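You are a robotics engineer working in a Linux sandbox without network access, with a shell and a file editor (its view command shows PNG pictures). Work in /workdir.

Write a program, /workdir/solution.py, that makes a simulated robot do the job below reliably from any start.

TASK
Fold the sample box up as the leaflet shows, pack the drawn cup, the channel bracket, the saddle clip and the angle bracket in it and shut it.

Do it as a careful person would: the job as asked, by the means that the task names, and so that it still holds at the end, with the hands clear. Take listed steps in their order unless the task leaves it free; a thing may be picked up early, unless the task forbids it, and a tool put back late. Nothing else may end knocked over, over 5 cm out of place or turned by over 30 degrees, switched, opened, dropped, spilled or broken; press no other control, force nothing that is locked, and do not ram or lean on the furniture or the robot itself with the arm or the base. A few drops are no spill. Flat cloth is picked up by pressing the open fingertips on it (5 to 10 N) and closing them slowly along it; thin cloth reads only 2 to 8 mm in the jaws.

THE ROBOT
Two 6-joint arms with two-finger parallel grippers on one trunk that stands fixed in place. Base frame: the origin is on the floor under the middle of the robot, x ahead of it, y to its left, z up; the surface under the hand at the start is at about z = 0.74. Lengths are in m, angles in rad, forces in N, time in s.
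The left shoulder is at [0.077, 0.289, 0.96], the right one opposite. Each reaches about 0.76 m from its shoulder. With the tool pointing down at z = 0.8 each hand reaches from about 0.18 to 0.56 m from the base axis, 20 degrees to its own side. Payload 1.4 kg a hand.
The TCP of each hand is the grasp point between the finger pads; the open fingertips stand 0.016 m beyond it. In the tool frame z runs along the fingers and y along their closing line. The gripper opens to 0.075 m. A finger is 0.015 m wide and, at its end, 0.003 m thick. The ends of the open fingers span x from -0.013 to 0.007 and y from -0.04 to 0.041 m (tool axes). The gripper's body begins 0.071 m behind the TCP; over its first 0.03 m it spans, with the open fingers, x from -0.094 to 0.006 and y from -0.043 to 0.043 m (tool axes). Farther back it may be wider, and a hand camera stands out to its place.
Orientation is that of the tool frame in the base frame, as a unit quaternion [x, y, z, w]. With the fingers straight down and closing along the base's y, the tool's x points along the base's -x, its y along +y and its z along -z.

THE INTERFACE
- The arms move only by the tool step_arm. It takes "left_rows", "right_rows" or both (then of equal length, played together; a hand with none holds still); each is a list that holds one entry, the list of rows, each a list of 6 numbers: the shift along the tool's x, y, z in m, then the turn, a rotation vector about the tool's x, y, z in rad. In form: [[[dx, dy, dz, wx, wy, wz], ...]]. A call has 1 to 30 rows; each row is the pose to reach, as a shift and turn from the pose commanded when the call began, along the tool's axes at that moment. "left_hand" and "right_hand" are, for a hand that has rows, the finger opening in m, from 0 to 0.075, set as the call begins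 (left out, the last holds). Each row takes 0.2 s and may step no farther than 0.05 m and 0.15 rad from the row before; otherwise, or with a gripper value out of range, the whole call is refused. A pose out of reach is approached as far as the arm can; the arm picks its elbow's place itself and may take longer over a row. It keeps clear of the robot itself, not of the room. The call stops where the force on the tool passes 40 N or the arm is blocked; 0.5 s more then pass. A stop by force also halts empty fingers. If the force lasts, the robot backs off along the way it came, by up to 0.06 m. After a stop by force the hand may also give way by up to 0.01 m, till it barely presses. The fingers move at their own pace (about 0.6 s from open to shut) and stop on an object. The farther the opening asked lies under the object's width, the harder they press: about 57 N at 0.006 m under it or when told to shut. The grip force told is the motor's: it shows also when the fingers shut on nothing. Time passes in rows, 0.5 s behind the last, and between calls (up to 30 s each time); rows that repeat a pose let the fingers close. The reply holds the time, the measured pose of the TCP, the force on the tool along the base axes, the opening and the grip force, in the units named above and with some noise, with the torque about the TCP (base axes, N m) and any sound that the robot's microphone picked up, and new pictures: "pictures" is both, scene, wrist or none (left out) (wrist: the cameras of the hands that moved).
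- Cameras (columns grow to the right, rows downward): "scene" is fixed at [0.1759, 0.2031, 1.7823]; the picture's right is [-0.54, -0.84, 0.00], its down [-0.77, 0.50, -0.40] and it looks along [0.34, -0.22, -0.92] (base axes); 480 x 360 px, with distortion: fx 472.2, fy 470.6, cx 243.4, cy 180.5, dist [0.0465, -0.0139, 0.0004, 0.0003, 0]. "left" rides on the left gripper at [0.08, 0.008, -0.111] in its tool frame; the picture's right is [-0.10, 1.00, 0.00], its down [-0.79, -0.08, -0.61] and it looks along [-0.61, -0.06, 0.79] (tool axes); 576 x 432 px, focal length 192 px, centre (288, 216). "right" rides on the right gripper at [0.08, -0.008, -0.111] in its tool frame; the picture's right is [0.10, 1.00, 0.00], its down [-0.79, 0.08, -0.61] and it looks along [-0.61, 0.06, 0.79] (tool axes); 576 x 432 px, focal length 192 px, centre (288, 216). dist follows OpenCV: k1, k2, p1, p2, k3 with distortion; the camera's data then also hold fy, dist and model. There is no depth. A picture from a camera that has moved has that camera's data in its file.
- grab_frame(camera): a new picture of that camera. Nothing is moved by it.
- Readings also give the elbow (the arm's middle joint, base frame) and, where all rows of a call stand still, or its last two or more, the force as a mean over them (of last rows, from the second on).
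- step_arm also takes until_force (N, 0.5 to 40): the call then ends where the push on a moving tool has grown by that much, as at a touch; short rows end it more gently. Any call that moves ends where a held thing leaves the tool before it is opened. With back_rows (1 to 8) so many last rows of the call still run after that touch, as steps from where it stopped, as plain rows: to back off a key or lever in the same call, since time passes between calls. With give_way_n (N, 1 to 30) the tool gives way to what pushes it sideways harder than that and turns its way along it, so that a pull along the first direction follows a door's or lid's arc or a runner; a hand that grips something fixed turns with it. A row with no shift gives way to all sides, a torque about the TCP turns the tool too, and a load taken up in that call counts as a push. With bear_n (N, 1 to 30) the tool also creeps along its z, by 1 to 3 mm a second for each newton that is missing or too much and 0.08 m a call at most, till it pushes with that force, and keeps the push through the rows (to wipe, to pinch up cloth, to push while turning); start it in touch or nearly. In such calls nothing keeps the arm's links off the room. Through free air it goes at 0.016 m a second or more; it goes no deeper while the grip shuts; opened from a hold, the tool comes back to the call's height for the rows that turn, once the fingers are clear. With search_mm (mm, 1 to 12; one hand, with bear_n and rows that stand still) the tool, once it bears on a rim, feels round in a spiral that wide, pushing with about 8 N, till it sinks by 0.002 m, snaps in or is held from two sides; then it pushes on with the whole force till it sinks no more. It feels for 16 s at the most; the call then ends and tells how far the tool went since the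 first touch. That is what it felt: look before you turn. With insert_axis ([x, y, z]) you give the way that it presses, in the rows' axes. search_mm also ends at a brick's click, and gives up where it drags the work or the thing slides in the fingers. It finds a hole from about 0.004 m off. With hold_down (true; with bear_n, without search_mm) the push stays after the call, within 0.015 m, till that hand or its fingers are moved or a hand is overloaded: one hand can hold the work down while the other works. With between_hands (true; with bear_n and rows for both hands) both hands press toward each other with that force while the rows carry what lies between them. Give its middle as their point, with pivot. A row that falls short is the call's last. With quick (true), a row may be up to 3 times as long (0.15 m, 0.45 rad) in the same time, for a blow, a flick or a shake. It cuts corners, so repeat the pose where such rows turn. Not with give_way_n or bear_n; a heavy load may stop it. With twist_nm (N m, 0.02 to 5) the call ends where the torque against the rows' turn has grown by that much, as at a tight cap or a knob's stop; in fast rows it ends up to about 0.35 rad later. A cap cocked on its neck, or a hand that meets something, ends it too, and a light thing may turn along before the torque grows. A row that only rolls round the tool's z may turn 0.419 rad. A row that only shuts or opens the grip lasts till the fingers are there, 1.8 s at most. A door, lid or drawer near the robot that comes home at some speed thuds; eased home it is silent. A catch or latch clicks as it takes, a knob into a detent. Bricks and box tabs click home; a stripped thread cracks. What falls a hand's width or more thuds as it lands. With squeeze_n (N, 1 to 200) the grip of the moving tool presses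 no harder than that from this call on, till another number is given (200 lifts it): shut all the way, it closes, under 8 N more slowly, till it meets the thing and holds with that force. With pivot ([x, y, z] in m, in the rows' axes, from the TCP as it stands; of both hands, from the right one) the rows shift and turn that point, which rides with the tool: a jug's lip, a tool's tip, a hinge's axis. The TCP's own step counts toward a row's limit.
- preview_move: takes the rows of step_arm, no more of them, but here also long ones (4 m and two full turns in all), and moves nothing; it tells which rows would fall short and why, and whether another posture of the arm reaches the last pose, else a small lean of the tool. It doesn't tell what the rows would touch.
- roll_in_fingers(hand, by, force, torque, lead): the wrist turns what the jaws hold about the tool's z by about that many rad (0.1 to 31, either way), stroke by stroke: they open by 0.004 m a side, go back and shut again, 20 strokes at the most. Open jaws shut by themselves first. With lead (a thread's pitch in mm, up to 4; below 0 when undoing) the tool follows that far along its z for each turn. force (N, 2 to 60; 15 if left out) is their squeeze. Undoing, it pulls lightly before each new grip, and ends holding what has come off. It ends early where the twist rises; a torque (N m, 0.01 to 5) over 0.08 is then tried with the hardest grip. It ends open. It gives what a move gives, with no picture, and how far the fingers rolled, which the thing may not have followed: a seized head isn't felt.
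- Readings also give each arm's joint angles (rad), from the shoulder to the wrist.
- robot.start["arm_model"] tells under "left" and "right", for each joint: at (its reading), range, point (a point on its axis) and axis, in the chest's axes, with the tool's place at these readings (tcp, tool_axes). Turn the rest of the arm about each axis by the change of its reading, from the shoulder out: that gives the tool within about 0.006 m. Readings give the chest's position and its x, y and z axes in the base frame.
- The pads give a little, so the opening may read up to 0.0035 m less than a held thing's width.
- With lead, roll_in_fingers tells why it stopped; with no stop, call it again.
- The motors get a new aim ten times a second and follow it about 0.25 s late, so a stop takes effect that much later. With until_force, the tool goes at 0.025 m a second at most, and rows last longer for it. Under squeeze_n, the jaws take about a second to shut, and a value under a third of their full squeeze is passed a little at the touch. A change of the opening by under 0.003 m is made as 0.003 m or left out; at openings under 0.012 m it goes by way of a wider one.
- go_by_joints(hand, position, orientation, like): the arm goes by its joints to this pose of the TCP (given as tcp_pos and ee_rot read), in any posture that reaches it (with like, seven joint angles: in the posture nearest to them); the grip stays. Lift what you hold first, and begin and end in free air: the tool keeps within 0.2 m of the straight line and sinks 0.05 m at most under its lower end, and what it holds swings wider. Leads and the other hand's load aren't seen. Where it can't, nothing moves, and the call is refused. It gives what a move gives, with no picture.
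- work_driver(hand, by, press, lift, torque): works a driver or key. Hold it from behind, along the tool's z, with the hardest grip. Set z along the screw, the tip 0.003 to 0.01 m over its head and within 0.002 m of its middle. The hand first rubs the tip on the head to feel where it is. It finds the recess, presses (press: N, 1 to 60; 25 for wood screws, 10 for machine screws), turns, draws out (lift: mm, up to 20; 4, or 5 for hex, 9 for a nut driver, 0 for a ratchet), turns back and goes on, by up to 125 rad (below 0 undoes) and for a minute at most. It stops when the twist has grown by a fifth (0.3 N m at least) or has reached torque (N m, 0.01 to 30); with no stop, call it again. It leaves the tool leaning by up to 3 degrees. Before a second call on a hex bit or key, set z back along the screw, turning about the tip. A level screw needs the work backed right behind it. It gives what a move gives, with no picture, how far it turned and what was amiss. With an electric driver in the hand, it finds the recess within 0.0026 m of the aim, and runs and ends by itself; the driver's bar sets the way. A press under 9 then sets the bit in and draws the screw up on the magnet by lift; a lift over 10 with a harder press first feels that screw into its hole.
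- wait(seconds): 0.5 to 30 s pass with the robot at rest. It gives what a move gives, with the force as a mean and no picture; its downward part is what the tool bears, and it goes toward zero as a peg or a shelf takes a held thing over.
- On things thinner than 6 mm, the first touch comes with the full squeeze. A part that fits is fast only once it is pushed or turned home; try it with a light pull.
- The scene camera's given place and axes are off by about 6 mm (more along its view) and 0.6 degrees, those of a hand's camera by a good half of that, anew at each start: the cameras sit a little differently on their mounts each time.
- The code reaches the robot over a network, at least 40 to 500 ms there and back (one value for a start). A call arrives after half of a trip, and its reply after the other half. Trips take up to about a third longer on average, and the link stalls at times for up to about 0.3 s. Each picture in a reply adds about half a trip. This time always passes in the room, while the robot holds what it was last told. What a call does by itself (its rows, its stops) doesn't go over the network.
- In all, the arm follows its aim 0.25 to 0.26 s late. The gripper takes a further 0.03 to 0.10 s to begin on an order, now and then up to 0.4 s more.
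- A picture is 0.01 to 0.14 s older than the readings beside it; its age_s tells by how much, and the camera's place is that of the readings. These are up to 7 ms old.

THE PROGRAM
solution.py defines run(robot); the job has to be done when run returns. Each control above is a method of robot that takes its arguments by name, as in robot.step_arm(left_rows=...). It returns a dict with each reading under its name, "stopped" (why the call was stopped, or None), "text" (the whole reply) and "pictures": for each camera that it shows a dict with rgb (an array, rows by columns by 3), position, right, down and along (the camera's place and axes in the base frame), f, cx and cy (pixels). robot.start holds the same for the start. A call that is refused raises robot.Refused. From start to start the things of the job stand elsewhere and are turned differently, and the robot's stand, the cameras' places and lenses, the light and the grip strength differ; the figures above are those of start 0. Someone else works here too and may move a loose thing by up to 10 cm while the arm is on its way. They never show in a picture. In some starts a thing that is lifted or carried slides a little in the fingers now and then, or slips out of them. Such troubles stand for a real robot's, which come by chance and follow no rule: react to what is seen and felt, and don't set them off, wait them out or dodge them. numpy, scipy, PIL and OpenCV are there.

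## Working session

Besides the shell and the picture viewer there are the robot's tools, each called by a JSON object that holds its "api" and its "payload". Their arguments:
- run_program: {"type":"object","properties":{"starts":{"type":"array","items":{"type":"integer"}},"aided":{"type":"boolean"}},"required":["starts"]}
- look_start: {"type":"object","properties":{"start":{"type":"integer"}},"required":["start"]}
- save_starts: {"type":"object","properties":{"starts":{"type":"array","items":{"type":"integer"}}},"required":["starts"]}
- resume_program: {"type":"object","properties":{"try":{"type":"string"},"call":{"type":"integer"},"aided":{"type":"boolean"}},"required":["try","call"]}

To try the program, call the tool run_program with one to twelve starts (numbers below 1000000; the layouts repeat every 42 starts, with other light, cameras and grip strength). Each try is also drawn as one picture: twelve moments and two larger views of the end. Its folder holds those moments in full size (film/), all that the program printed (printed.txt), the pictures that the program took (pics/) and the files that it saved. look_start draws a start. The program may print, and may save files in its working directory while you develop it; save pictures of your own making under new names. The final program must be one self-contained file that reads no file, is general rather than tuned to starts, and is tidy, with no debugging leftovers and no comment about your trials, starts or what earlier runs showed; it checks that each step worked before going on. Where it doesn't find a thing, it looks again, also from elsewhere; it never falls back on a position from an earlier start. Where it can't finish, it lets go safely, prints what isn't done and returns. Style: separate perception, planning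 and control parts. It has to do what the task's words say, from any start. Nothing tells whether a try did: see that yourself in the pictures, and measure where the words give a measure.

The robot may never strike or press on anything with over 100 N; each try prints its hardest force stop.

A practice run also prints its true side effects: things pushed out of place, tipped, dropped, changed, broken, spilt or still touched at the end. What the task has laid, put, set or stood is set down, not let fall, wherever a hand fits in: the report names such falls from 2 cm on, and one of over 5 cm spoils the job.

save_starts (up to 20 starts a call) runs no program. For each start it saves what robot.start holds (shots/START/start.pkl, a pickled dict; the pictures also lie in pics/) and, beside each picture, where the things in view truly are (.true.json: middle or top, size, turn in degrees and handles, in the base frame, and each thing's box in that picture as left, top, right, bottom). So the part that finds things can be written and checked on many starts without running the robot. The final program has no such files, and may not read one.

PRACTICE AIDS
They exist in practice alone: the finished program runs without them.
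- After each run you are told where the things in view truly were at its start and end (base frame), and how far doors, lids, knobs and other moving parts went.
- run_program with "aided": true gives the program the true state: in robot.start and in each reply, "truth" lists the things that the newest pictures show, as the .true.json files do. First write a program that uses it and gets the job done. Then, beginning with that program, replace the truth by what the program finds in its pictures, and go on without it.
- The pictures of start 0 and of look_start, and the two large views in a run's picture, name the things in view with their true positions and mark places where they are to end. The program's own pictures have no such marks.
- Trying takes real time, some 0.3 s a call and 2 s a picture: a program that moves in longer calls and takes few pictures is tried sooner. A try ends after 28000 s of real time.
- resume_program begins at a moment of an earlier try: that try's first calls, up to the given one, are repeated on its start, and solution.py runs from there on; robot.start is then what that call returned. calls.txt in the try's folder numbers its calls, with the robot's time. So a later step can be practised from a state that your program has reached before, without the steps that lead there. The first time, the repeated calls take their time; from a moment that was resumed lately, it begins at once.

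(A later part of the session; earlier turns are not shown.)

View /workdir/tmp/a.png

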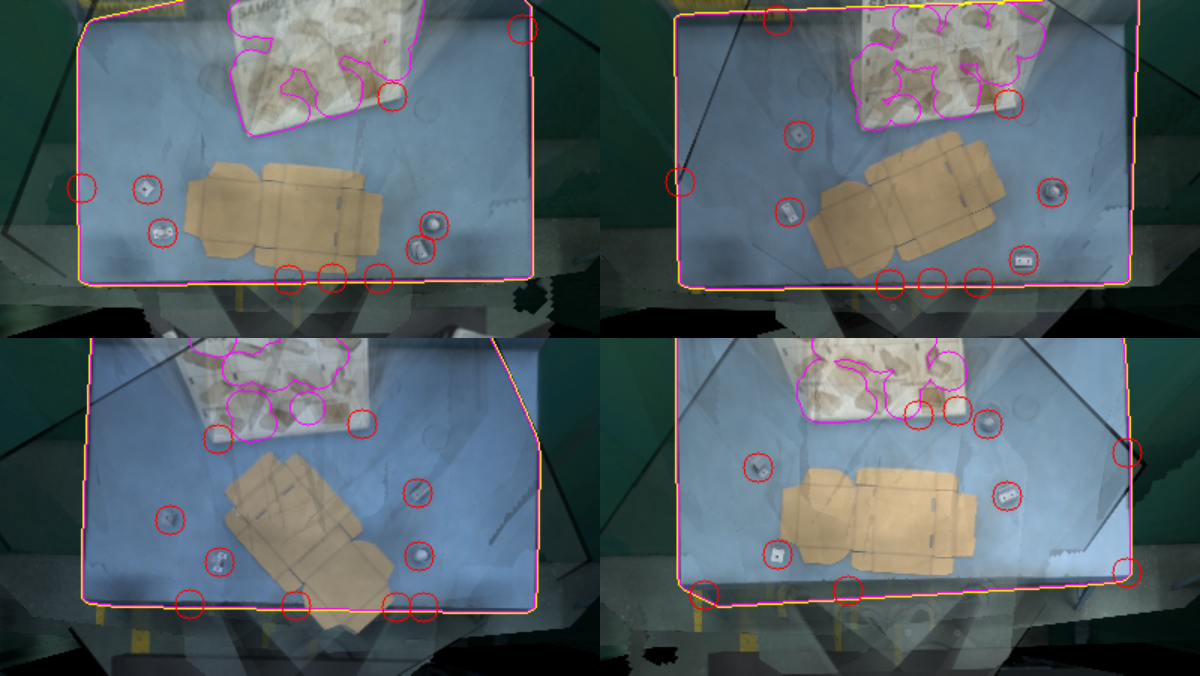

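```bash
cd /workdir; ls; wc -l src/*.py dev/*.py; cat src/s0_head.py src/s1_arm.py src/s2_box.py
```

```text
dev
mk.sh
pics
runs
shots
solution.py
src
start0
tmp
    66 src/s0_head.py
   102 src/s1_arm.py
   143 src/s2_box.py
    69 src/s2b_parts.py
   123 src/s3_view.py
   146 src/s4_boxfit.py
   130 src/s5_partfind.py
    36 src/s6_eyes.py
   159 src/s7_control.py
    50 src/s8_plan.py
    68 dev/base.py
    26 dev/body.py
    12 dev/clear.py
    25 dev/dry.py
    27 dev/e1.py
    21 dev/e10.py
    14 dev/e11.py
    10 dev/e12.py
     9 dev/e13.py
     4 dev/e14.py
    20 dev/e2.py
    34 dev/e3.py
    41 dev/e4.py
    35 dev/e5.py
    12 dev/e6.py
    26 dev/e7.py
    30 dev/e8.py
    21 dev/e9.py
    13 dev/exp.py
    60 dev/j1.py
    44 dev/layer.py
    75 dev/model.py
    30 dev/off.py
   199 dev/ops.py
    19 dev/rec.py
    14 dev/resume.py
   108 dev/rig.py
    16 dev/sheet.py
     8 dev/truth.py
    42 dev/vis0.py
  2087 total
"""Folds the sample box, packs the four sheet-metal parts in it and shuts it.

Models      the arm, the hand, the box and the parts as plain geometry
Perception  finds table, box and parts in the pictures, and calibrates the arms on the flat blank
Control     moves the soft arms to poses and pushes with set forces
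Planning    chooses places, grips and paths
Job         the steps, each of which looks, acts and checks

Lengths are in m and angles in rad, except that places on the box are in mm and its folds in degrees.
"""
import copy
import itertools

import cv2
import numpy as np
from scipy.spatial.transform import Rotation

TABLE = 0.74
UP = np.array([0.0, 0.0, 1.0])
rad = np.radians


class Trouble(Exception):
    """A step did not come out as it should."""


def unit(v):
    return np.asarray(v, float) / np.linalg.norm(v)


def rotation(vector):
    return cv2.Rodrigues(np.asarray(vector, float))[0]


def turn_between(R0, R1):
    """Rotation vector, in the axes of R0, that leads to R1."""
    return Rotation.from_matrix(R0.T @ R1).as_rotvec()


def rx(a):
    return rotation((a, 0, 0))


def ry(a):
    return rotation((0, a, 0))


def rz(a):
    return rotation((0, 0, a))


def frame(z, x):
    """Tool axes with the fingers along z and the camera's side as near to x as can be."""
    z = unit(z)
    x = unit(np.asarray(x, float) - z * np.dot(x, z))
    return np.column_stack([x, np.cross(z, x), z])


def heading(a):
    return np.array([np.cos(a), np.sin(a), 0.0])


def wrap(a, period=2 * np.pi):
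    return (a + period / 2) % period - period / 2


# ======================================================================================== models: arm and hand

SIDE = {'left': 1, 'right': -1}
JOINT_LOW = np.array([-2.583, -1.536, 0.035, -1.536, 0.035, -2.059])
JOINT_HIGH = np.array([3.019, 2.059, 3.054, 1.536, 3.107, 2.059])
UPPER_ARM = 0.264
FOREARM = np.array([0.245, 0.0, 0.06])
WRIST = 0.074
HAND = np.array([0.044, 0.0, 0.1663])
TIP = np.array([0.0, 0.0, 0.016])
DOWN = frame((0, 0, -1), (-1, 0, 0))
FULL_GAP = 0.075


def shoulder(hand):
    return np.array([0.06, 0.3 * SIDE[hand], 0.96])


def ball_row(a, b, count, radius):
    return [(*p, radius) for p in np.linspace(a, b, count)]


PALM_BALLS = np.array(ball_row((-0.044, 0, -0.182), (-0.044, 0, -0.11), 4, 0.032)
                      + [(x, y, -0.09, 0.018) for x in (-0.08, -0.056, -0.032, -0.008) for y in (-0.03, 0, 0.03)])
CAMERA_BALLS = np.array(ball_row((-0.005, 0, -0.138), (0.065, 0, -0.135), 5, 0.01) + [(0.09, 0, -0.133, 0.024)])
FINGER_BALLS = np.array([(-2, 1.5, -2, 2.5), (3, 1.5, -2, 2.5), (2, 2, -10, 4), (-7, 2, -10, 4), (0, 3, -20, 6), (-13, 3, -20, 6),
                         (-2, 6, -35, 8), (-15, 6, -35, 8), (-26, 4, -35, 7), (-4, 9, -52, 11), (-23, 9, -52, 11), (-42, 7, -52, 9),
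                         (-7, 14, -71, 15), (-32, 14, -71, 15), (-57, 12, -71, 13), (-80, 10, -76, 12)]) / 1000


def hand_balls(tips, R, gap):
    """Spheres (x, y, z, radius) that cover a gripper whose fingertips are at tips; those of its camera come last."""
    finger = FINGER_BALLS + (0, gap / 2, 0, 0)
    balls = np.vstack([finger, finger * (1, -1, 1, 1), PALM_BALLS, CAMERA_BALLS])
    return np.c_[tips + balls[:, :3] @ R.T, balls[:, 3]]


def balls_apart(a, b):
    return (np.linalg.norm(a[:, None, :3] - b[None, :, :3], axis=2) - a[:, None, 3] - b[None, :, 3]).min()


def trunk_gap(balls):
    """Room between the spheres and the shelf that carries the arms."""
    outside = np.maximum(abs(balls[:, :3] - (0.03, 0, 0.868)) - (0.13, 0.48, 0.025), 0)
    return (np.linalg.norm(outside, axis=1) - balls[:, 3]).min()


class Posture:
    """An arm at given joint angles: the TCP's pose p, R and each joint's pivot and axis."""

    def __init__(self, hand, q):
        s = SIDE[hand]
        turned = rz(-s * q[0])
        upper = turned @ ry(q[1])
        self.fore = upper @ ry(q[2] - np.pi / 2)
        self.wrist = self.fore @ ry(q[3] - np.pi / 2)
        leant = self.wrist @ rx(s * (q[4] - np.pi / 2))
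        first = shoulder(hand) + 0.02 * turned[:, 0]
        elbow = first + UPPER_ARM * upper[:, 2]
        wrist = elbow + self.fore @ FOREARM
        cross = wrist - WRIST * self.wrist[:, 2]
        self.R = leant @ rz(s * q[5]) @ DOWN
        self.p = cross + self.R @ HAND
        self.pivots = np.array([shoulder(hand), first, elbow, wrist, cross, cross])
        self.axes = np.array([-s * UP, *[turned[:, 1]] * 3, s * self.wrist[:, 0], s * leant[:, 2]])

    def jacobian(self, place):
        """How a place that rides on the tool shifts, and the tool turns, with each joint."""
        return np.vstack([np.cross(self.axes, place - self.pivots).T, self.axes.T])

    def weight_torque(self):
        torque = np.zeros(6)
        for mass, place, joints in ((1.225, self.pivots[2], 2), (0.725, self.pivots[3], 3), (0.635, self.pivots[4], 4),
                                    (0.7, self.p + self.R @ (-0.04, 0, -0.09), 6)):
            torque[:joints] -= 9.81 * mass * self.jacobian(place)[2, :joints]
        return torque

    def balls(self, gap):
        """Spheres that cover the arm from the elbow on."""
        _, _, elbow, wrist, cross, _ = self.pivots
        links = (ball_row(elbow + self.fore @ (0.02, 0, 0.06), wrist, 7, 0.04)
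                 + ball_row(wrist - 0.012 * self.axes[3], wrist + 0.012 * self.axes[3], 2, 0.04)
                 + ball_row(wrist + self.wrist @ (0.045, 0, -0.03), cross + 0.062 * self.wrist[:, 0], 3, 0.036))
        return np.vstack([links, hand_balls(self.p + self.R @ TIP, self.R, gap)])


def joints_for(hand, p, R):
    """Joint angles for a pose of the TCP, and the slack (rad) that is left to the nearest limit: below 0 if out of reach."""
    s = SIDE[hand]
    cross = p - R @ HAND - shoulder(hand)
    yaw = np.arctan2(cross[1], cross[0])
    M = rz(-yaw) @ R @ DOWN.T
    lean, pitch, roll = np.arcsin(np.clip(-M[1, 2], -1, 1)), np.arctan2(M[0, 2], M[2, 2]), np.arctan2(M[1, 0], M[1, 1])
    out, up = np.hypot(*cross[:2]) - 0.02 + WRIST * np.sin(pitch), cross[2] + WRIST * np.cos(pitch)
    span, fore = np.hypot(out, up), np.linalg.norm(FOREARM)
    bend = np.arccos(np.clip((span ** 2 - UPPER_ARM ** 2 - fore ** 2) / (2 * UPPER_ARM * fore), -1, 1))
    q1 = np.arctan2(out, up) - np.arctan2(fore * np.sin(bend), UPPER_ARM + fore * np.cos(bend))
    q2 = bend + np.arctan2(FOREARM[2], FOREARM[0])
    q = np.array([-s * yaw, q1, q2, pitch + np.pi - q1 - q2, s * lean + np.pi / 2, s * roll])
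    return q, min((q - JOINT_LOW).min(), (JOINT_HIGH - q).min(), 10 * (UPPER_ARM + fore - span))


# ======================================================================================== models: box
# The box's axes: x leads away from the robot, y from the front wall to the lid, z up. With the lid on the robot's right they are mirrored.

CARD = 0.003
ENDS = {'near': -1, 'far': 1}


def cut_blank():
    """name: (parent, a point of the crease, its axis, outline counter-clockwise) for each panel of the flat blank."""
    def both_halves(*half):
        return [*half, *[(-x, y) for x, y in half[::-1]]]

    panels = {'base': (None, (0, 0), (0, 0), both_halves((86.6, -81.6), (86.6, 81.6))),
              'front': ('base', (0, -81.6), (-1, 0), both_halves((86.6, -132.6), (86.6, -81.6))),
              'rim': ('front', (0, -132.6), (-1, 0), both_halves((83.4, -139.4), (83.4, -132.6))),
              'inner': ('rim', (0, -139.4), (-1, 0), both_halves((80.3, -186), (83.3, -139.4))),
              'back': ('base', (0, 81.6), (1, 0), both_halves((86.6, 81.6), (86.6, 132.7))),
              'lid': ('back', (0, 132.7), (1, 0), both_halves((82.1, 132.7), (82.1, 285.7))),
              'flap': ('lid', (0, 285.7), (1, 0), both_halves((77, 285.7), (65, 328.5)))}
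    for end, s in ENDS.items():
        def half(*points):
            return [(s * x, y) for x, y in points][::s]

        side = end + ' side'
        panels[side] = ('base', (s * 86.6, 0), (0, -s), half((86.6, -78.2), (137.6, -78.2), (137.6, 78.2), (86.6, 78.2)))
        panels[end + ' front ear'] = (side, (0, -78.2), (-1, 0), half((89.6, -136.5), (125.5, -136.5), (135.5, -117), (135.5, -78.2), (89.6, -78.2)))
        panels[end + ' back ear'] = (side, (0, 78.2), (1, 0), half((89.6, 78.2), (135.5, 78.2), (135.5, 116), (125.5, 135.5), (89.6, 135.5)))
        panels[end + ' wing'] = ('lid', (s * 82.1, 0), (0, -s),
                                 half((82.1, 139.5), (90, 140.5), (100, 147), (110, 159), (125, 186), (125, 263), (82.1, 279.5)))
    return panels


class Panel:
    def __init__(self, name, parent, pivot, axis, outline):
        self.name, self.parent = name, parent
        self.pivot, self.axis = np.array([*pivot, 0]) / 1000, np.array([*axis, 0.0])
        self.outline = np.array(outline, float) / 1000
        sides = np.roll(self.outline, -1, 0) - self.outline
        outward = np.c_[sides[:, 1], -sides[:, 0]] / np.linalg.norm(sides, axis=1)[:, None]
        self.normals = np.vstack([np.c_[outward, np.zeros(len(sides))], UP, -UP])
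        self.limits = np.r_[(outward * self.outline).sum(1), CARD / 2, CARD / 2]

    def outside(self, points):
        """How far points, in the flat blank, lie outside the panel."""
        beyond = points @ self.normals.T - self.limits
        return np.hypot(np.maximum(beyond[:, :-2].max(1), 0), np.maximum(beyond[:, -2:].max(1), 0))


PANELS = [Panel(name, *entry) for name, entry in cut_blank().items()]
NUMBER = {panel.name: i for i, panel in enumerate(PANELS)}


def carried_by(name):
    """Which panels turn with this panel's crease."""
    carried = np.zeros(len(PANELS), bool)
    for i, panel in enumerate(PANELS):
        carried[i] = panel.name == name or (panel.parent is not None and carried[NUMBER[panel.parent]])
    return carried


CARRIED = np.array([carried_by(panel.name) for panel in PANELS])


def sample_edges(step=0.005):
    """Points along all panel edges: place, outward way, panel, and whether the card is cut there rather than creased."""
    rows = []
    for i, panel in enumerate(PANELS):
        joined = [other for other in PANELS if other.parent == panel.name or other.name == panel.parent]
        for a, b, outward in zip(panel.outline, np.roll(panel.outline, -1, 0), panel.normals):
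            count = max(1, int(np.linalg.norm(b - a) / step))
            for share in (np.arange(count) + 0.5) / count:
                place = np.r_[a + (b - a) * share, 0]
                on_tab = panel.name == 'inner' and place[1] < -0.185 and 0.031 < abs(place[0]) < 0.064
                creased = any(other.outside((place + 0.001 * outward)[None])[0] == 0 for other in joined)
                rows.append((place + 0.0033 * on_tab * outward, outward, i, not creased))
    return [np.array(column) for column in zip(*rows)]


def sample_faces(step=0.008):
    grid = np.array([(x, y, 0) for x in np.arange(-0.14, 0.14, step) for y in np.arange(-0.19, 0.33, step)])
    within = np.array([panel.outside(grid) == 0 for panel in PANELS])
    return grid[within.any(0)], within.argmax(0)[within.any(0)]


EDGE_PLACE, EDGE_OUTWARD, EDGE_PANEL, EDGE_CUT = sample_edges()
FACE_PLACE, FACE_PANEL = sample_faces()


class Box:
    """The box as it stands: the middle of its base, its yaw, the side of its lid (1 left, -1 right) and its folds."""

    def __init__(self, middle, yaw, mirror, folds=None):
        self.middle, self.yaw, self.mirror = np.array([middle[0], middle[1], TABLE]), yaw, mirror
        self.folds = dict(folds or {panel.name: 0.0 for panel in PANELS})

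    def changed(self, middle=None, yaw=None, folds=None):
        return Box(self.middle if middle is None else middle, self.yaw if yaw is None else yaw, self.mirror, {**self.folds, **(folds or {})})

    @property
    def axes(self):
        return rz(self.yaw) * (1, self.mirror, 1)

    def at(self, x, y, z):
        return self.middle + self.way(x, y, z) / 1000

    def way(self, x, y, z):
        return self.axes @ (x, y, z)

    def tool(self, z, x):
        return frame(self.way(*z), self.way(*x))

    def local(self, place):
        return (place - self.middle) @ self.axes * 1000

    def frames(self):
        """For each panel the matrix and shift that take it from the flat blank to its place in the room."""
        turns, shifts = [self.axes], [self.at(0, 0, 1.5)]
        for panel in PANELS[1:]:
            parent = NUMBER[panel.parent]
            turns.append(turns[parent] @ rotation(panel.axis * rad(self.folds[panel.name])))
            shifts.append(shifts[parent] + (turns[parent] - turns[-1]) @ panel.pivot)
        return np.array(turns), np.array(shifts)

    def faces(self):
        turns, shifts = self.frames()
        return np.einsum('nij,nj->ni', turns[FACE_PANEL], FACE_PLACE) + shifts[FACE_PANEL]

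    def gap_to(self, balls):
        return min((panel.outside((balls[:, :3] - shift) @ turn) - balls[:, 3]).min() for panel, turn, shift in zip(PANELS, *self.frames()))

    def first_hit(self, eye, rays):
        """For each ray the distance, in ray lengths, and the number of the first panel that it meets (-1 for none)."""
        depth, which = np.full(len(rays), np.inf), np.full(len(rays), -1)
        for i, (panel, turn, shift) in enumerate(zip(PANELS, *self.frames())):
            normals = panel.normals @ turn.T
            slope = normals @ rays.T + 1e-12
            crossing = (panel.limits - normals @ (eye - shift))[:, None] / slope
            enter, leave = np.where(slope < 0, crossing, -np.inf).max(0), np.where(slope > 0, crossing, np.inf).min(0)
            hit = (0 < enter) & (enter < leave) & (enter < depth)
            depth[hit], which[hit] = enter[hit], i
        return depth, which
```

```bash
cd /workdir; cat src/s2b_parts.py src/s3_view.py src/s4_boxfit.py
```

```text
# ======================================================================================== models: parts

class Shape:
    """A sheet-metal part as it stands, in mm: flat plates (corner, side, side), holes (x, y, radius) in its foot, and its grips.

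    A grip is (x, y, angle of the closing line, width). The part looks the same after each turn by period.
    """

    def __init__(self, plates, holes, grips, period, rims=None):
        self.plates, self.period = np.array(plates, float) / 1000, period
        self.grips = [(np.array([x, y, 0]) / 1000, rad(angle), width / 1000) for x, y, angle, width in grips]
        lines = []
        for corner, u, v in self.plates:
            lines += [(corner, u), (corner + v, u)] + ([] if rims else [(corner, v), (corner + u, v)])
        points = {}
        for start, line in lines:
            count = max(1, round(np.linalg.norm(line) / 0.005))
            for share in (np.arange(count) + 0.5) / count:
                points[tuple(np.round(start + share * line, 5))] = unit(line)
        self.corners = np.array([corner + a * u + b * v for corner, u, v in self.plates for a in (0, 1) for b in (0, 1)])
        self.holes = np.array([(x, y, 2, radius) for x, y, radius in holes]).reshape(-1, 4) / 1000
        self.edge, self.along = np.array(list(points)), np.array(list(points.values()))

    def in_sight(self, points, eye):
        """Which points, given like the eye in the part's own axes, no plate hides."""
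        seen, sight = np.ones(len(points), bool), eye - points
        for corner, u, v in self.plates:
            normal = unit(np.cross(u, v))
            share = (corner - points) @ normal / (sight @ normal + 1e-12)
            hit = points + share[:, None] * sight - corner
            a, b = hit @ u / (u @ u), hit @ v / (v @ v)
            seen &= ~((share * np.linalg.norm(sight, axis=1) > 0.002) & (abs(a - 0.5) < 0.5) & (abs(b - 0.5) < 0.5))
        return seen


def bent_strip(width, *profile):
    """The plates of a strip along y that is bent to the profile (x, z), ..."""
    return [((x0, -width / 2, z0), (x1 - x0, 0, z1 - z0), (0, width, 0)) for (x0, z0), (x1, z1) in zip(profile, profile[1:])]


def round_wall(radius, height, count=24):
    ring = [radius * heading(a) for a in np.linspace(0, 2 * np.pi, count + 1)]
    return [(a + UP, b - a, (height - 1) * UP) for a, b in zip(ring, ring[1:])]


PART_HEIGHT = 0.018
SHAPES = {
    'drawn cup': Shape(round_wall(19.3, 18), [], [(0, 0, angle, 40) for angle in range(0, 180, 15)], 0.1, rims=True),
    'channel bracket': Shape(bent_strip(46, (-14.2, 18), (-14.2, 1), (14.2, 1), (14.2, 18)), [(0, -12, 2.7), (0, 12, 2.7)],
                             [(0, 0, 0, 30), (14, 0, 90, 46), (-14, 0, 90, 46)], np.pi),
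    'saddle clip': Shape(bent_strip(24, (-26, 1), (-11.6, 1), (-11.6, 17.5), (11.6, 17.5), (11.6, 1), (26, 1)), [(-19, 0, 2.7), (19, 0, 2.7)],
                         [(0, 0, 0, 24), (0, 0, 90, 24)], np.pi),
    'angle bracket': Shape(bent_strip(32, (-17.2, 18), (-17.2, 1), (18, 1)), [(4, 0, 4)], [(-17, 0, 0, 2), (-17, 0, 90, 32)], 2 * np.pi)}


class Part:
    """Where a part stands: the middle of its foot, and its yaw. match tells how well the pictures bore that out."""

    def __init__(self, name, middle, yaw, match=1.0):
        self.name, self.shape, self.middle, self.yaw, self.match = name, SHAPES[name], np.array(middle, float), yaw, match

    def to_room(self, points):
        return self.middle + points @ rz(self.yaw).T

    def balls(self):
        """Small spheres along its edges."""
        return np.c_[self.to_room(self.shape.edge[::2]), np.full(len(self.shape.edge[::2]), 0.002)]


# ======================================================================================== perception: pictures

CARD_TINT = np.array([0.69, 0.03])


def tints(rgb):
    """How red against blue, and how green, each pixel is, whatever its brightness."""
    r, g, b = np.moveaxis(np.log(rgb + 8), -1, 0)
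    return r - b, g - (r + b) / 2


def table_tint(pictures):
    """A camera's colour cast: the common bluish tint that has the card's tint at its known distance."""
    rgb = np.vstack([cv2.blur(picture, (3, 3))[::2, ::2].reshape(-1, 3) for picture in pictures]).astype(np.float32)
    red, green = tints(rgb[rgb.max(1) > 70])
    counts, reds, greens = np.histogram2d(red, green, (170, 30), ((-0.7, 1.0), (-0.1, 0.2)))
    counts = cv2.GaussianBlur(counts, (0, 0), 3, sigmaY=2) ** 0.5
    di, dj = np.round(CARD_TINT * 100).astype(int)
    score = counts[:62, :-dj] * (counts[di:di + 62, dj:] + 0.1)
    i, j = np.unravel_index(score.argmax(), score.shape)
    return np.array([reds[i], greens[j]]) + 0.005


def ramp(x, low, high):
    return np.clip((x - low) / (high - low), 0, 1)


def pick(image, pixels, beyond=0.0):
    """The image's values at pixel places that have any shape."""
    grid = np.clip(pixels, -9, 9999).astype(np.float32).reshape(-1, max(1, pixels.shape[-2]), 2)
    if not grid.size:
        return np.zeros(pixels.shape[:-1] + image.shape[2:])
    values = cv2.remap(image, grid, None, cv2.INTER_LINEAR, borderValue=(beyond,) * 4)
    return values.reshape(pixels.shape[:-1] + image.shape[2:])


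class View:
    """A picture with its camera's pose (eye, R) and with what each pixel seems to show."""

    def __init__(self, camera, shot, tint, joints=None, drift=None):
        self.camera, self.joints, self.drift, self.wobble = camera, joints, drift, np.zeros(6)
        self.told = np.array(shot['position'], float), np.column_stack([shot['right'], shot['down'], shot['along']])
        self.eye, self.R = self.told
        self.focal, self.centre = np.array([shot['f'], shot.get('fy', shot['f'])]), np.array([shot['cx'], shot['cy']]) - 0.5
        self.rgb = shot['rgb']
        if shot.get('dist') is not None:
            matrix = np.vstack([np.c_[np.diag(self.focal), self.centre], (0, 0, 1)])
            self.rgb = cv2.undistort(self.rgb, matrix, np.array(shot['dist'], float))
        rgb = cv2.GaussianBlur(self.rgb.astype(np.float32), (0, 0), 0.7)
        red, green = tints(cv2.GaussianBlur(rgb, (0, 0), 0.7))
        self.hue = ((red - tint[0]) / CARD_TINT[0]).astype(np.float32)
        plain = ramp(abs(green - tint[1] - CARD_TINT[1] * self.hue), 0.13, 0.07)
        self.bright = rgb.mean(2)
        self.card = (ramp(self.hue, 0.62, 0.8) * plain * ramp(self.bright, 12, 24)).astype(np.float32)
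        self.table = (ramp(self.hue, 0.3, 0.15) * plain * ramp(self.bright, 25, 45)).astype(np.float32)
        not_card = rgb[..., 2] + 8 - (rgb[..., 0] + 8) * np.exp(-tint[0] - CARD_TINT[0])
        self.layers = np.dstack([self.card, self.table, not_card, np.log(self.bright + 8)]).astype(np.float32)
        self.free, self.edge_ways = np.ones_like(self.card), None

    def mask(self, balls):
        """Marks the pixels in which the robot, given as spheres, is in the way."""
        rows, columns = self.card.shape
        rays = self.rays(np.dstack(np.meshgrid(np.arange(1.5, columns, 4), np.arange(1.5, rows, 4))))
        to_ball = balls[:, :3] - self.eye
        cosine = np.sqrt(np.maximum(1 - ((balls[:, 3] + 0.004) / np.linalg.norm(to_ball, axis=1)) ** 2, 0))
        hidden = (rays @ (to_ball / np.linalg.norm(to_ball, axis=1)[:, None]).T > cosine).any(2)
        hidden = cv2.resize(hidden.astype(np.uint8), (columns, rows), interpolation=cv2.INTER_NEAREST)
        surely_work = cv2.erode(((self.card + self.table > 0.8) & (self.bright > 50)).astype(np.uint8), np.ones((7, 7)))
        self.free = ((hidden == 0) | (surely_work == 1)).astype(np.float32)

    def rays(self, pixels):
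        flat = (pixels - self.centre) / self.focal
        rays = np.concatenate([flat, np.ones_like(flat[..., :1])], -1) @ self.R.T
        return rays / np.linalg.norm(rays, axis=-1, keepdims=True)

    def project(self, places):
        seen = (places - self.eye) @ self.R
        depth = seen[..., 2:]
        return np.where(depth > 0.02, self.centre + self.focal * seen[..., :2] / np.maximum(depth, 0.02), -999)

    def pixel_slope(self, places, normals):
        """How fast each place's pixel moves along its normal in the picture when the place moves in the room."""
        seen = (places - self.eye) @ self.R
        scaled = normals * self.focal / seen[:, 2:]
        return np.c_[scaled, -(scaled * seen[:, :2]).sum(1) / seen[:, 2]] @ self.R.T


class Calibration:
    """How the true arms and cameras differ from their readings: joint offsets, flex under weight, play, and camera mounts."""
    PARTS = {'left': slice(0, 12), 'right': slice(12, 24), 'scene': slice(24, 30), 'flex': slice(30, 36)}
    FLEX = np.array([0.0, 0.0011, 0.0034, 0.007, 0.012, 0.0])
    PLAY = np.array([0.0024, 0.0, 0.0, 0.0, 0.0, 0.0])
    SPREAD = np.r_[([0.03] * 6 + [0.003] * 3 + [0.005] * 3) * 2, [0.008] * 3, [0.01] * 3, 1e-6, 0.0006, 0.001, 0.004, 0.006, 0.001]

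    def __init__(self):
        self.values = np.zeros(36)

    def joint_error(self, hand, q, drift):
        """True angles less read ones; drift tells, from -1 to 1, which way each joint last moved."""
        flex = (self.FLEX + self.values[self.PARTS['flex']]) * Posture(hand, q).weight_torque()
        return self.values[self.PARTS[hand]][:6] + flex - self.PLAY * drift

    def place(self, view):
        """Puts the view's camera where it truly was. Returns how it shifts and turns with the values, and with the view's own wobble."""
        eye, R = view.told
        part = self.PARTS[view.camera]
        own, slope = self.values[part], np.zeros((6, 36))
        if view.camera == 'scene':
            wobble_slope = np.eye(6) * 0.3
            own = own + wobble_slope @ view.wobble
            view.eye, view.R = eye + own[:3], rotation(own[3:]) @ R
            slope[:, part] = np.eye(6)
            return slope, wobble_slope
        read = Posture(view.camera, view.joints)
        true = Posture(view.camera, view.joints + self.joint_error(view.camera, view.joints, view.drift) + view.wobble)
        view.eye = true.p + true.R @ (read.R.T @ (eye - read.p) + own[6:9])
        view.R = true.R @ rotation(own[9:]) @ read.R.T @ R
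        jacobian = true.jacobian(view.eye)
        slope[:, part] = np.c_[jacobian, np.kron(np.eye(2), true.R)]
        slope[:, self.PARTS['flex']] = jacobian * read.weight_torque()
        return slope, jacobian


# ======================================================================================== perception: box

class BoxEdges:
    """The box's outline as a view should show it, each point with the best edge that the picture has within reach (pixels)."""

    def __init__(self, view, box, reach, panels=None):
        turns, shifts = box.frames()
        keep = np.arange(len(EDGE_PANEL)) if panels is None else np.flatnonzero(panels[EDGE_PANEL])
        turn = turns[EDGE_PANEL[keep]]
        middle = np.einsum('nij,nj->ni', turn, EDGE_PLACE[keep]) + shifts[EDGE_PANEL[keep]]
        shown = pick(view.free, view.project(middle)) > 0.99
        keep, turn, middle = keep[shown], turn[shown], middle[shown]
        outward, sight = np.einsum('nij,nj->ni', turn, EDGE_OUTWARD[keep]), view.eye - middle
        distance = np.linalg.norm(sight, axis=1)
        rim_shown = (sight * outward).sum(1) > 0
        lift = turn[:, :, 2] * (np.sign((sight * turn[:, :, 2]).sum(1)) * np.where(rim_shown, -CARD, CARD) / 2)[:, None]
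        place, along = middle + lift, np.cross(turn[:, :, 2], outward)
        across = np.cross(along, sight)
        across *= (np.sign((across * (lift + 0.01 * outward)).sum(1)) / np.linalg.norm(across, axis=1))[:, None]
        probes = np.vstack([place + offset * across for offset in (-0.0006, 0.0015, 0.005)])
        depth, which = (a.reshape(3, -1) for a in box.first_hit(view.eye, probes - view.eye))
        on_table = (which[1:] < 0).all(0)
        seen = (which[0] == EDGE_PANEL[keep]) & ((depth[1] - 1) * distance > 0.008) & (on_table | (which[1:] >= 0).all(0))
        dark_rim = EDGE_CUT[keep] & ((sight * outward).sum(1) > 0.3 * distance)

        self.place, self.panel, self.on_table = place[seen], EDGE_PANEL[keep][seen], on_table[seen]
        self.pixel = view.project(self.place)
        tangent = view.project(self.place + 0.001 * along[seen]) - self.pixel
        length = np.linalg.norm(tangent, axis=1) + 1e-9
        tangent /= length[:, None]
        self.normal = tangent[:, ::-1] * (1, -1)
        self.normal *= np.sign(((view.project(self.place + 0.001 * across[seen]) - self.pixel) * self.normal).sum(1))[:, None]
        self.offset, self.strength, known = self.search(view, tangent, dark_rim[seen], int(reach))
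        self.weight = np.minimum(length, 1) * known * np.where(self.on_table, 1, 0.6)

    def search(self, view, tangent, dark_rim, reach):
        steps = np.arange(-reach - 6, reach + 7)
        line = self.pixel[:, None] + self.normal[:, None] * steps[:, None]
        card, table, not_card, light = np.moveaxis(sum(pick(view.layers, line + k * tangent[:, None]) for k in (-2, 0, 2)) / 3, -1, 0)
        free = pick(view.free, line)

        def at(values, shift):
            return values[:, 6 + shift:values.shape[1] - 6 + shift]

        card_within = np.maximum(at(card, -2), at(card, -5)) * (1 - at(table, -3))
        silhouette = (at(not_card, 1) - at(not_card, -1)) / (0.5 * np.maximum(at(not_card, 3), 0) + 12) * card_within * (1 - at(card, 3))
        step = at(light, 1) - at(light, -1)
        shading = np.where(dark_rim[:, None], step / 0.3, abs(step) / 0.15) * at(card, 3) * (1 - at(table, -2))
        strength = np.maximum(np.where(self.on_table[:, None], silhouette, shading), 0) * at(free, 3) * at(free, -3)
        best = (strength * np.exp(-0.5 * (steps[6:-6] / reach) ** 2))[:, 1:-1].argmax(1) + 1
        before, peak, after = (strength[np.arange(len(best)), best + k] for k in (-1, 0, 1))
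        offset = best - reach + np.clip(0.5 * (before - after) / np.minimum(before - 2 * peak + after, -1e-6), -1, 1)
        return offset, np.minimum(peak, 1), free[:, reach + 3:reach + 10].min(1) > 0.99

    def agreement(self, blur):
        return ramp(self.strength, 0.15, 0.6) * np.exp(-0.5 * (self.offset / blur) ** 2)


def box_score(views, box, panels=None, blur=3.0):
    """Grows with each outline point that the pictures bear out and falls with each that they do not."""
    edges = [BoxEdges(view, box, 2 * blur + 1, panels) for view in views]
    return sum(e.weight @ (e.agreement(blur) - 0.4) for e in edges)


def box_quality(views, box, panels=None):
    """The share of the outline in sight that the pictures bear out, and how much of it is in sight."""
    edges = [BoxEdges(view, box, 4, panels) for view in views]
    amount = sum(e.weight.sum() for e in edges)
    return sum(e.weight @ e.agreement(1.8) for e in edges) / (amount + 1), amount


def search_box(views, box, radius, yaws):
    """The place within radius, and the yaw, at which most of the box's card falls on card in the pictures."""
    cell = 0.004
    faces = (box.faces() - box.middle) @ rz(box.yaw)
    levels = np.round(faces[:, 2] / 0.02).astype(int)
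    span, reach = int(np.hypot(*faces[:, :2].T).max() / cell) + 2, int(radius / cell)
    offsets = np.arange(-span - reach, span + reach + 1) * cell
    grid = box.middle + np.stack([*np.meshgrid(offsets, offsets, indexing='ij'), np.zeros((len(offsets),) * 2)], -1)
    maps = {level: sum(pick((2 * view.card - 1) * view.free * ramp(view.bright + 40 * view.card, 30, 50), view.project(grid + 0.02 * level * UP))
                       for view in views).astype(np.float32) for level in np.unique(levels)}
    best = (-np.inf, box)
    for yaw in yaws:
        cells = np.round((faces @ rz(yaw).T)[:, :2] / cell).astype(int) + span
        score = 0
        for level, evidence in maps.items():
            stamp = np.zeros((2 * span + 1,) * 2, np.float32)
            np.add.at(stamp, tuple(cells[levels == level].T), 1)
            score = score + cv2.matchTemplate(evidence, cv2.blur(stamp, (3, 3)), cv2.TM_CCORR)
        if score.max() > best[0]:
            shift = (np.array(np.unravel_index(score.argmax(), score.shape)) - reach) * cell
            best = (score.max(), box.changed(box.middle[:2] + shift, yaw))
    return best[1]


def search_folds(views, box, ranges):
    """Tries all combinations of the given folds, {panel: angles}, and keeps the one that fits the pictures best."""
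    panels = CARRIED[[NUMBER[name] for name in ranges]].any(0)
    tries = [box.changed(folds=dict(zip(ranges, angles))) for angles in itertools.product(*ranges.values())]
    return max(tries, key=lambda guess: box_score(views, guess, panels))


def fit_box(views, box, calibration, reaches, shift=0.005, folds=None, wobble=0.004, panels=None, calibrate=False):
    """Least squares on the outline for the box's pose and folds, each view's wobble and, if asked, the calibration.

    shift (m), folds ({panel: degrees}) and wobble (rad) tell how far each is expected to be off.
    """
    names = [panel.name for panel in PANELS]
    spread = np.r_[shift, shift, shift / 0.15, [rad((folds or {}).get(name, 1.0 if box.folds[name] else 0.3)) for name in names],
                   Calibration.SPREAD * (1 if calibrate else 1e-4), np.full(6 * len(views), wobble)]
    first = 3 + len(names)
    change = np.r_[np.zeros(first), calibration.values * calibrate, np.concatenate([view.wobble for view in views])]
    for reach in reaches:
        turns, shifts = box.frames()
        axes = np.array([turn @ panel.axis for panel, turn in zip(PANELS, turns)]) * box.mirror
        pivots = np.array([turn @ panel.pivot for panel, turn in zip(PANELS, turns)]) + shifts
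        blocks = []
        for i, view in enumerate(views):
            by_calibration, by_wobble = calibration.place(view)
            edges = BoxEdges(view, box, reach, panels)
            good = (edges.strength > 0.25) & (edges.weight > 0)
            place = edges.place[good]
            slope = view.pixel_slope(place, edges.normal[good])
            by_camera = -np.c_[slope, np.cross(place - view.eye, slope)]
            by_folds = (np.cross(axes, place[:, None] - pivots) * slope[:, None]).sum(2) * CARRIED.T[edges.panel[good]]
            rows = np.c_[slope[:, :2], np.cross(place - box.middle, slope)[:, 2], by_folds, by_camera @ by_calibration, by_camera @ by_wobble]
            columns = np.r_[:first + 36, first + 36 + 6 * i + np.arange(6)]
            blocks.append((rows, columns, edges.offset[good], (edges.weight * edges.strength)[good]))
        step = np.zeros(len(spread))
        for scale in np.array([0.6, 0.4, 0.25, 0.2]) * reach:
            normal, right = np.diag(spread ** -2), -change / spread ** 2
            for rows, columns, offset, weight in blocks:
                weighted = rows.T * (weight / (1 + ((offset - rows @ step[columns]) / scale) ** 2) / max(1.0, scale) ** 2)
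                normal[np.ix_(columns, columns)] += weighted @ rows
                right[columns] += weighted @ offset
            step = np.linalg.solve(normal, right)
        change += step
        box = box.changed(box.middle[:2] + step[:2], box.yaw + step[2],
                          {name: box.folds[name] + np.degrees(turn) for name, turn in zip(names, step[3:first]) if box.folds[name] or name in (folds or {})})
        calibration.values += step[first:first + 36] * calibrate
        for view, wobbled in zip(views, step[first + 36:].reshape(-1, 6)):
            view.wobble = view.wobble + wobbled
            calibration.place(view)
    return box
```

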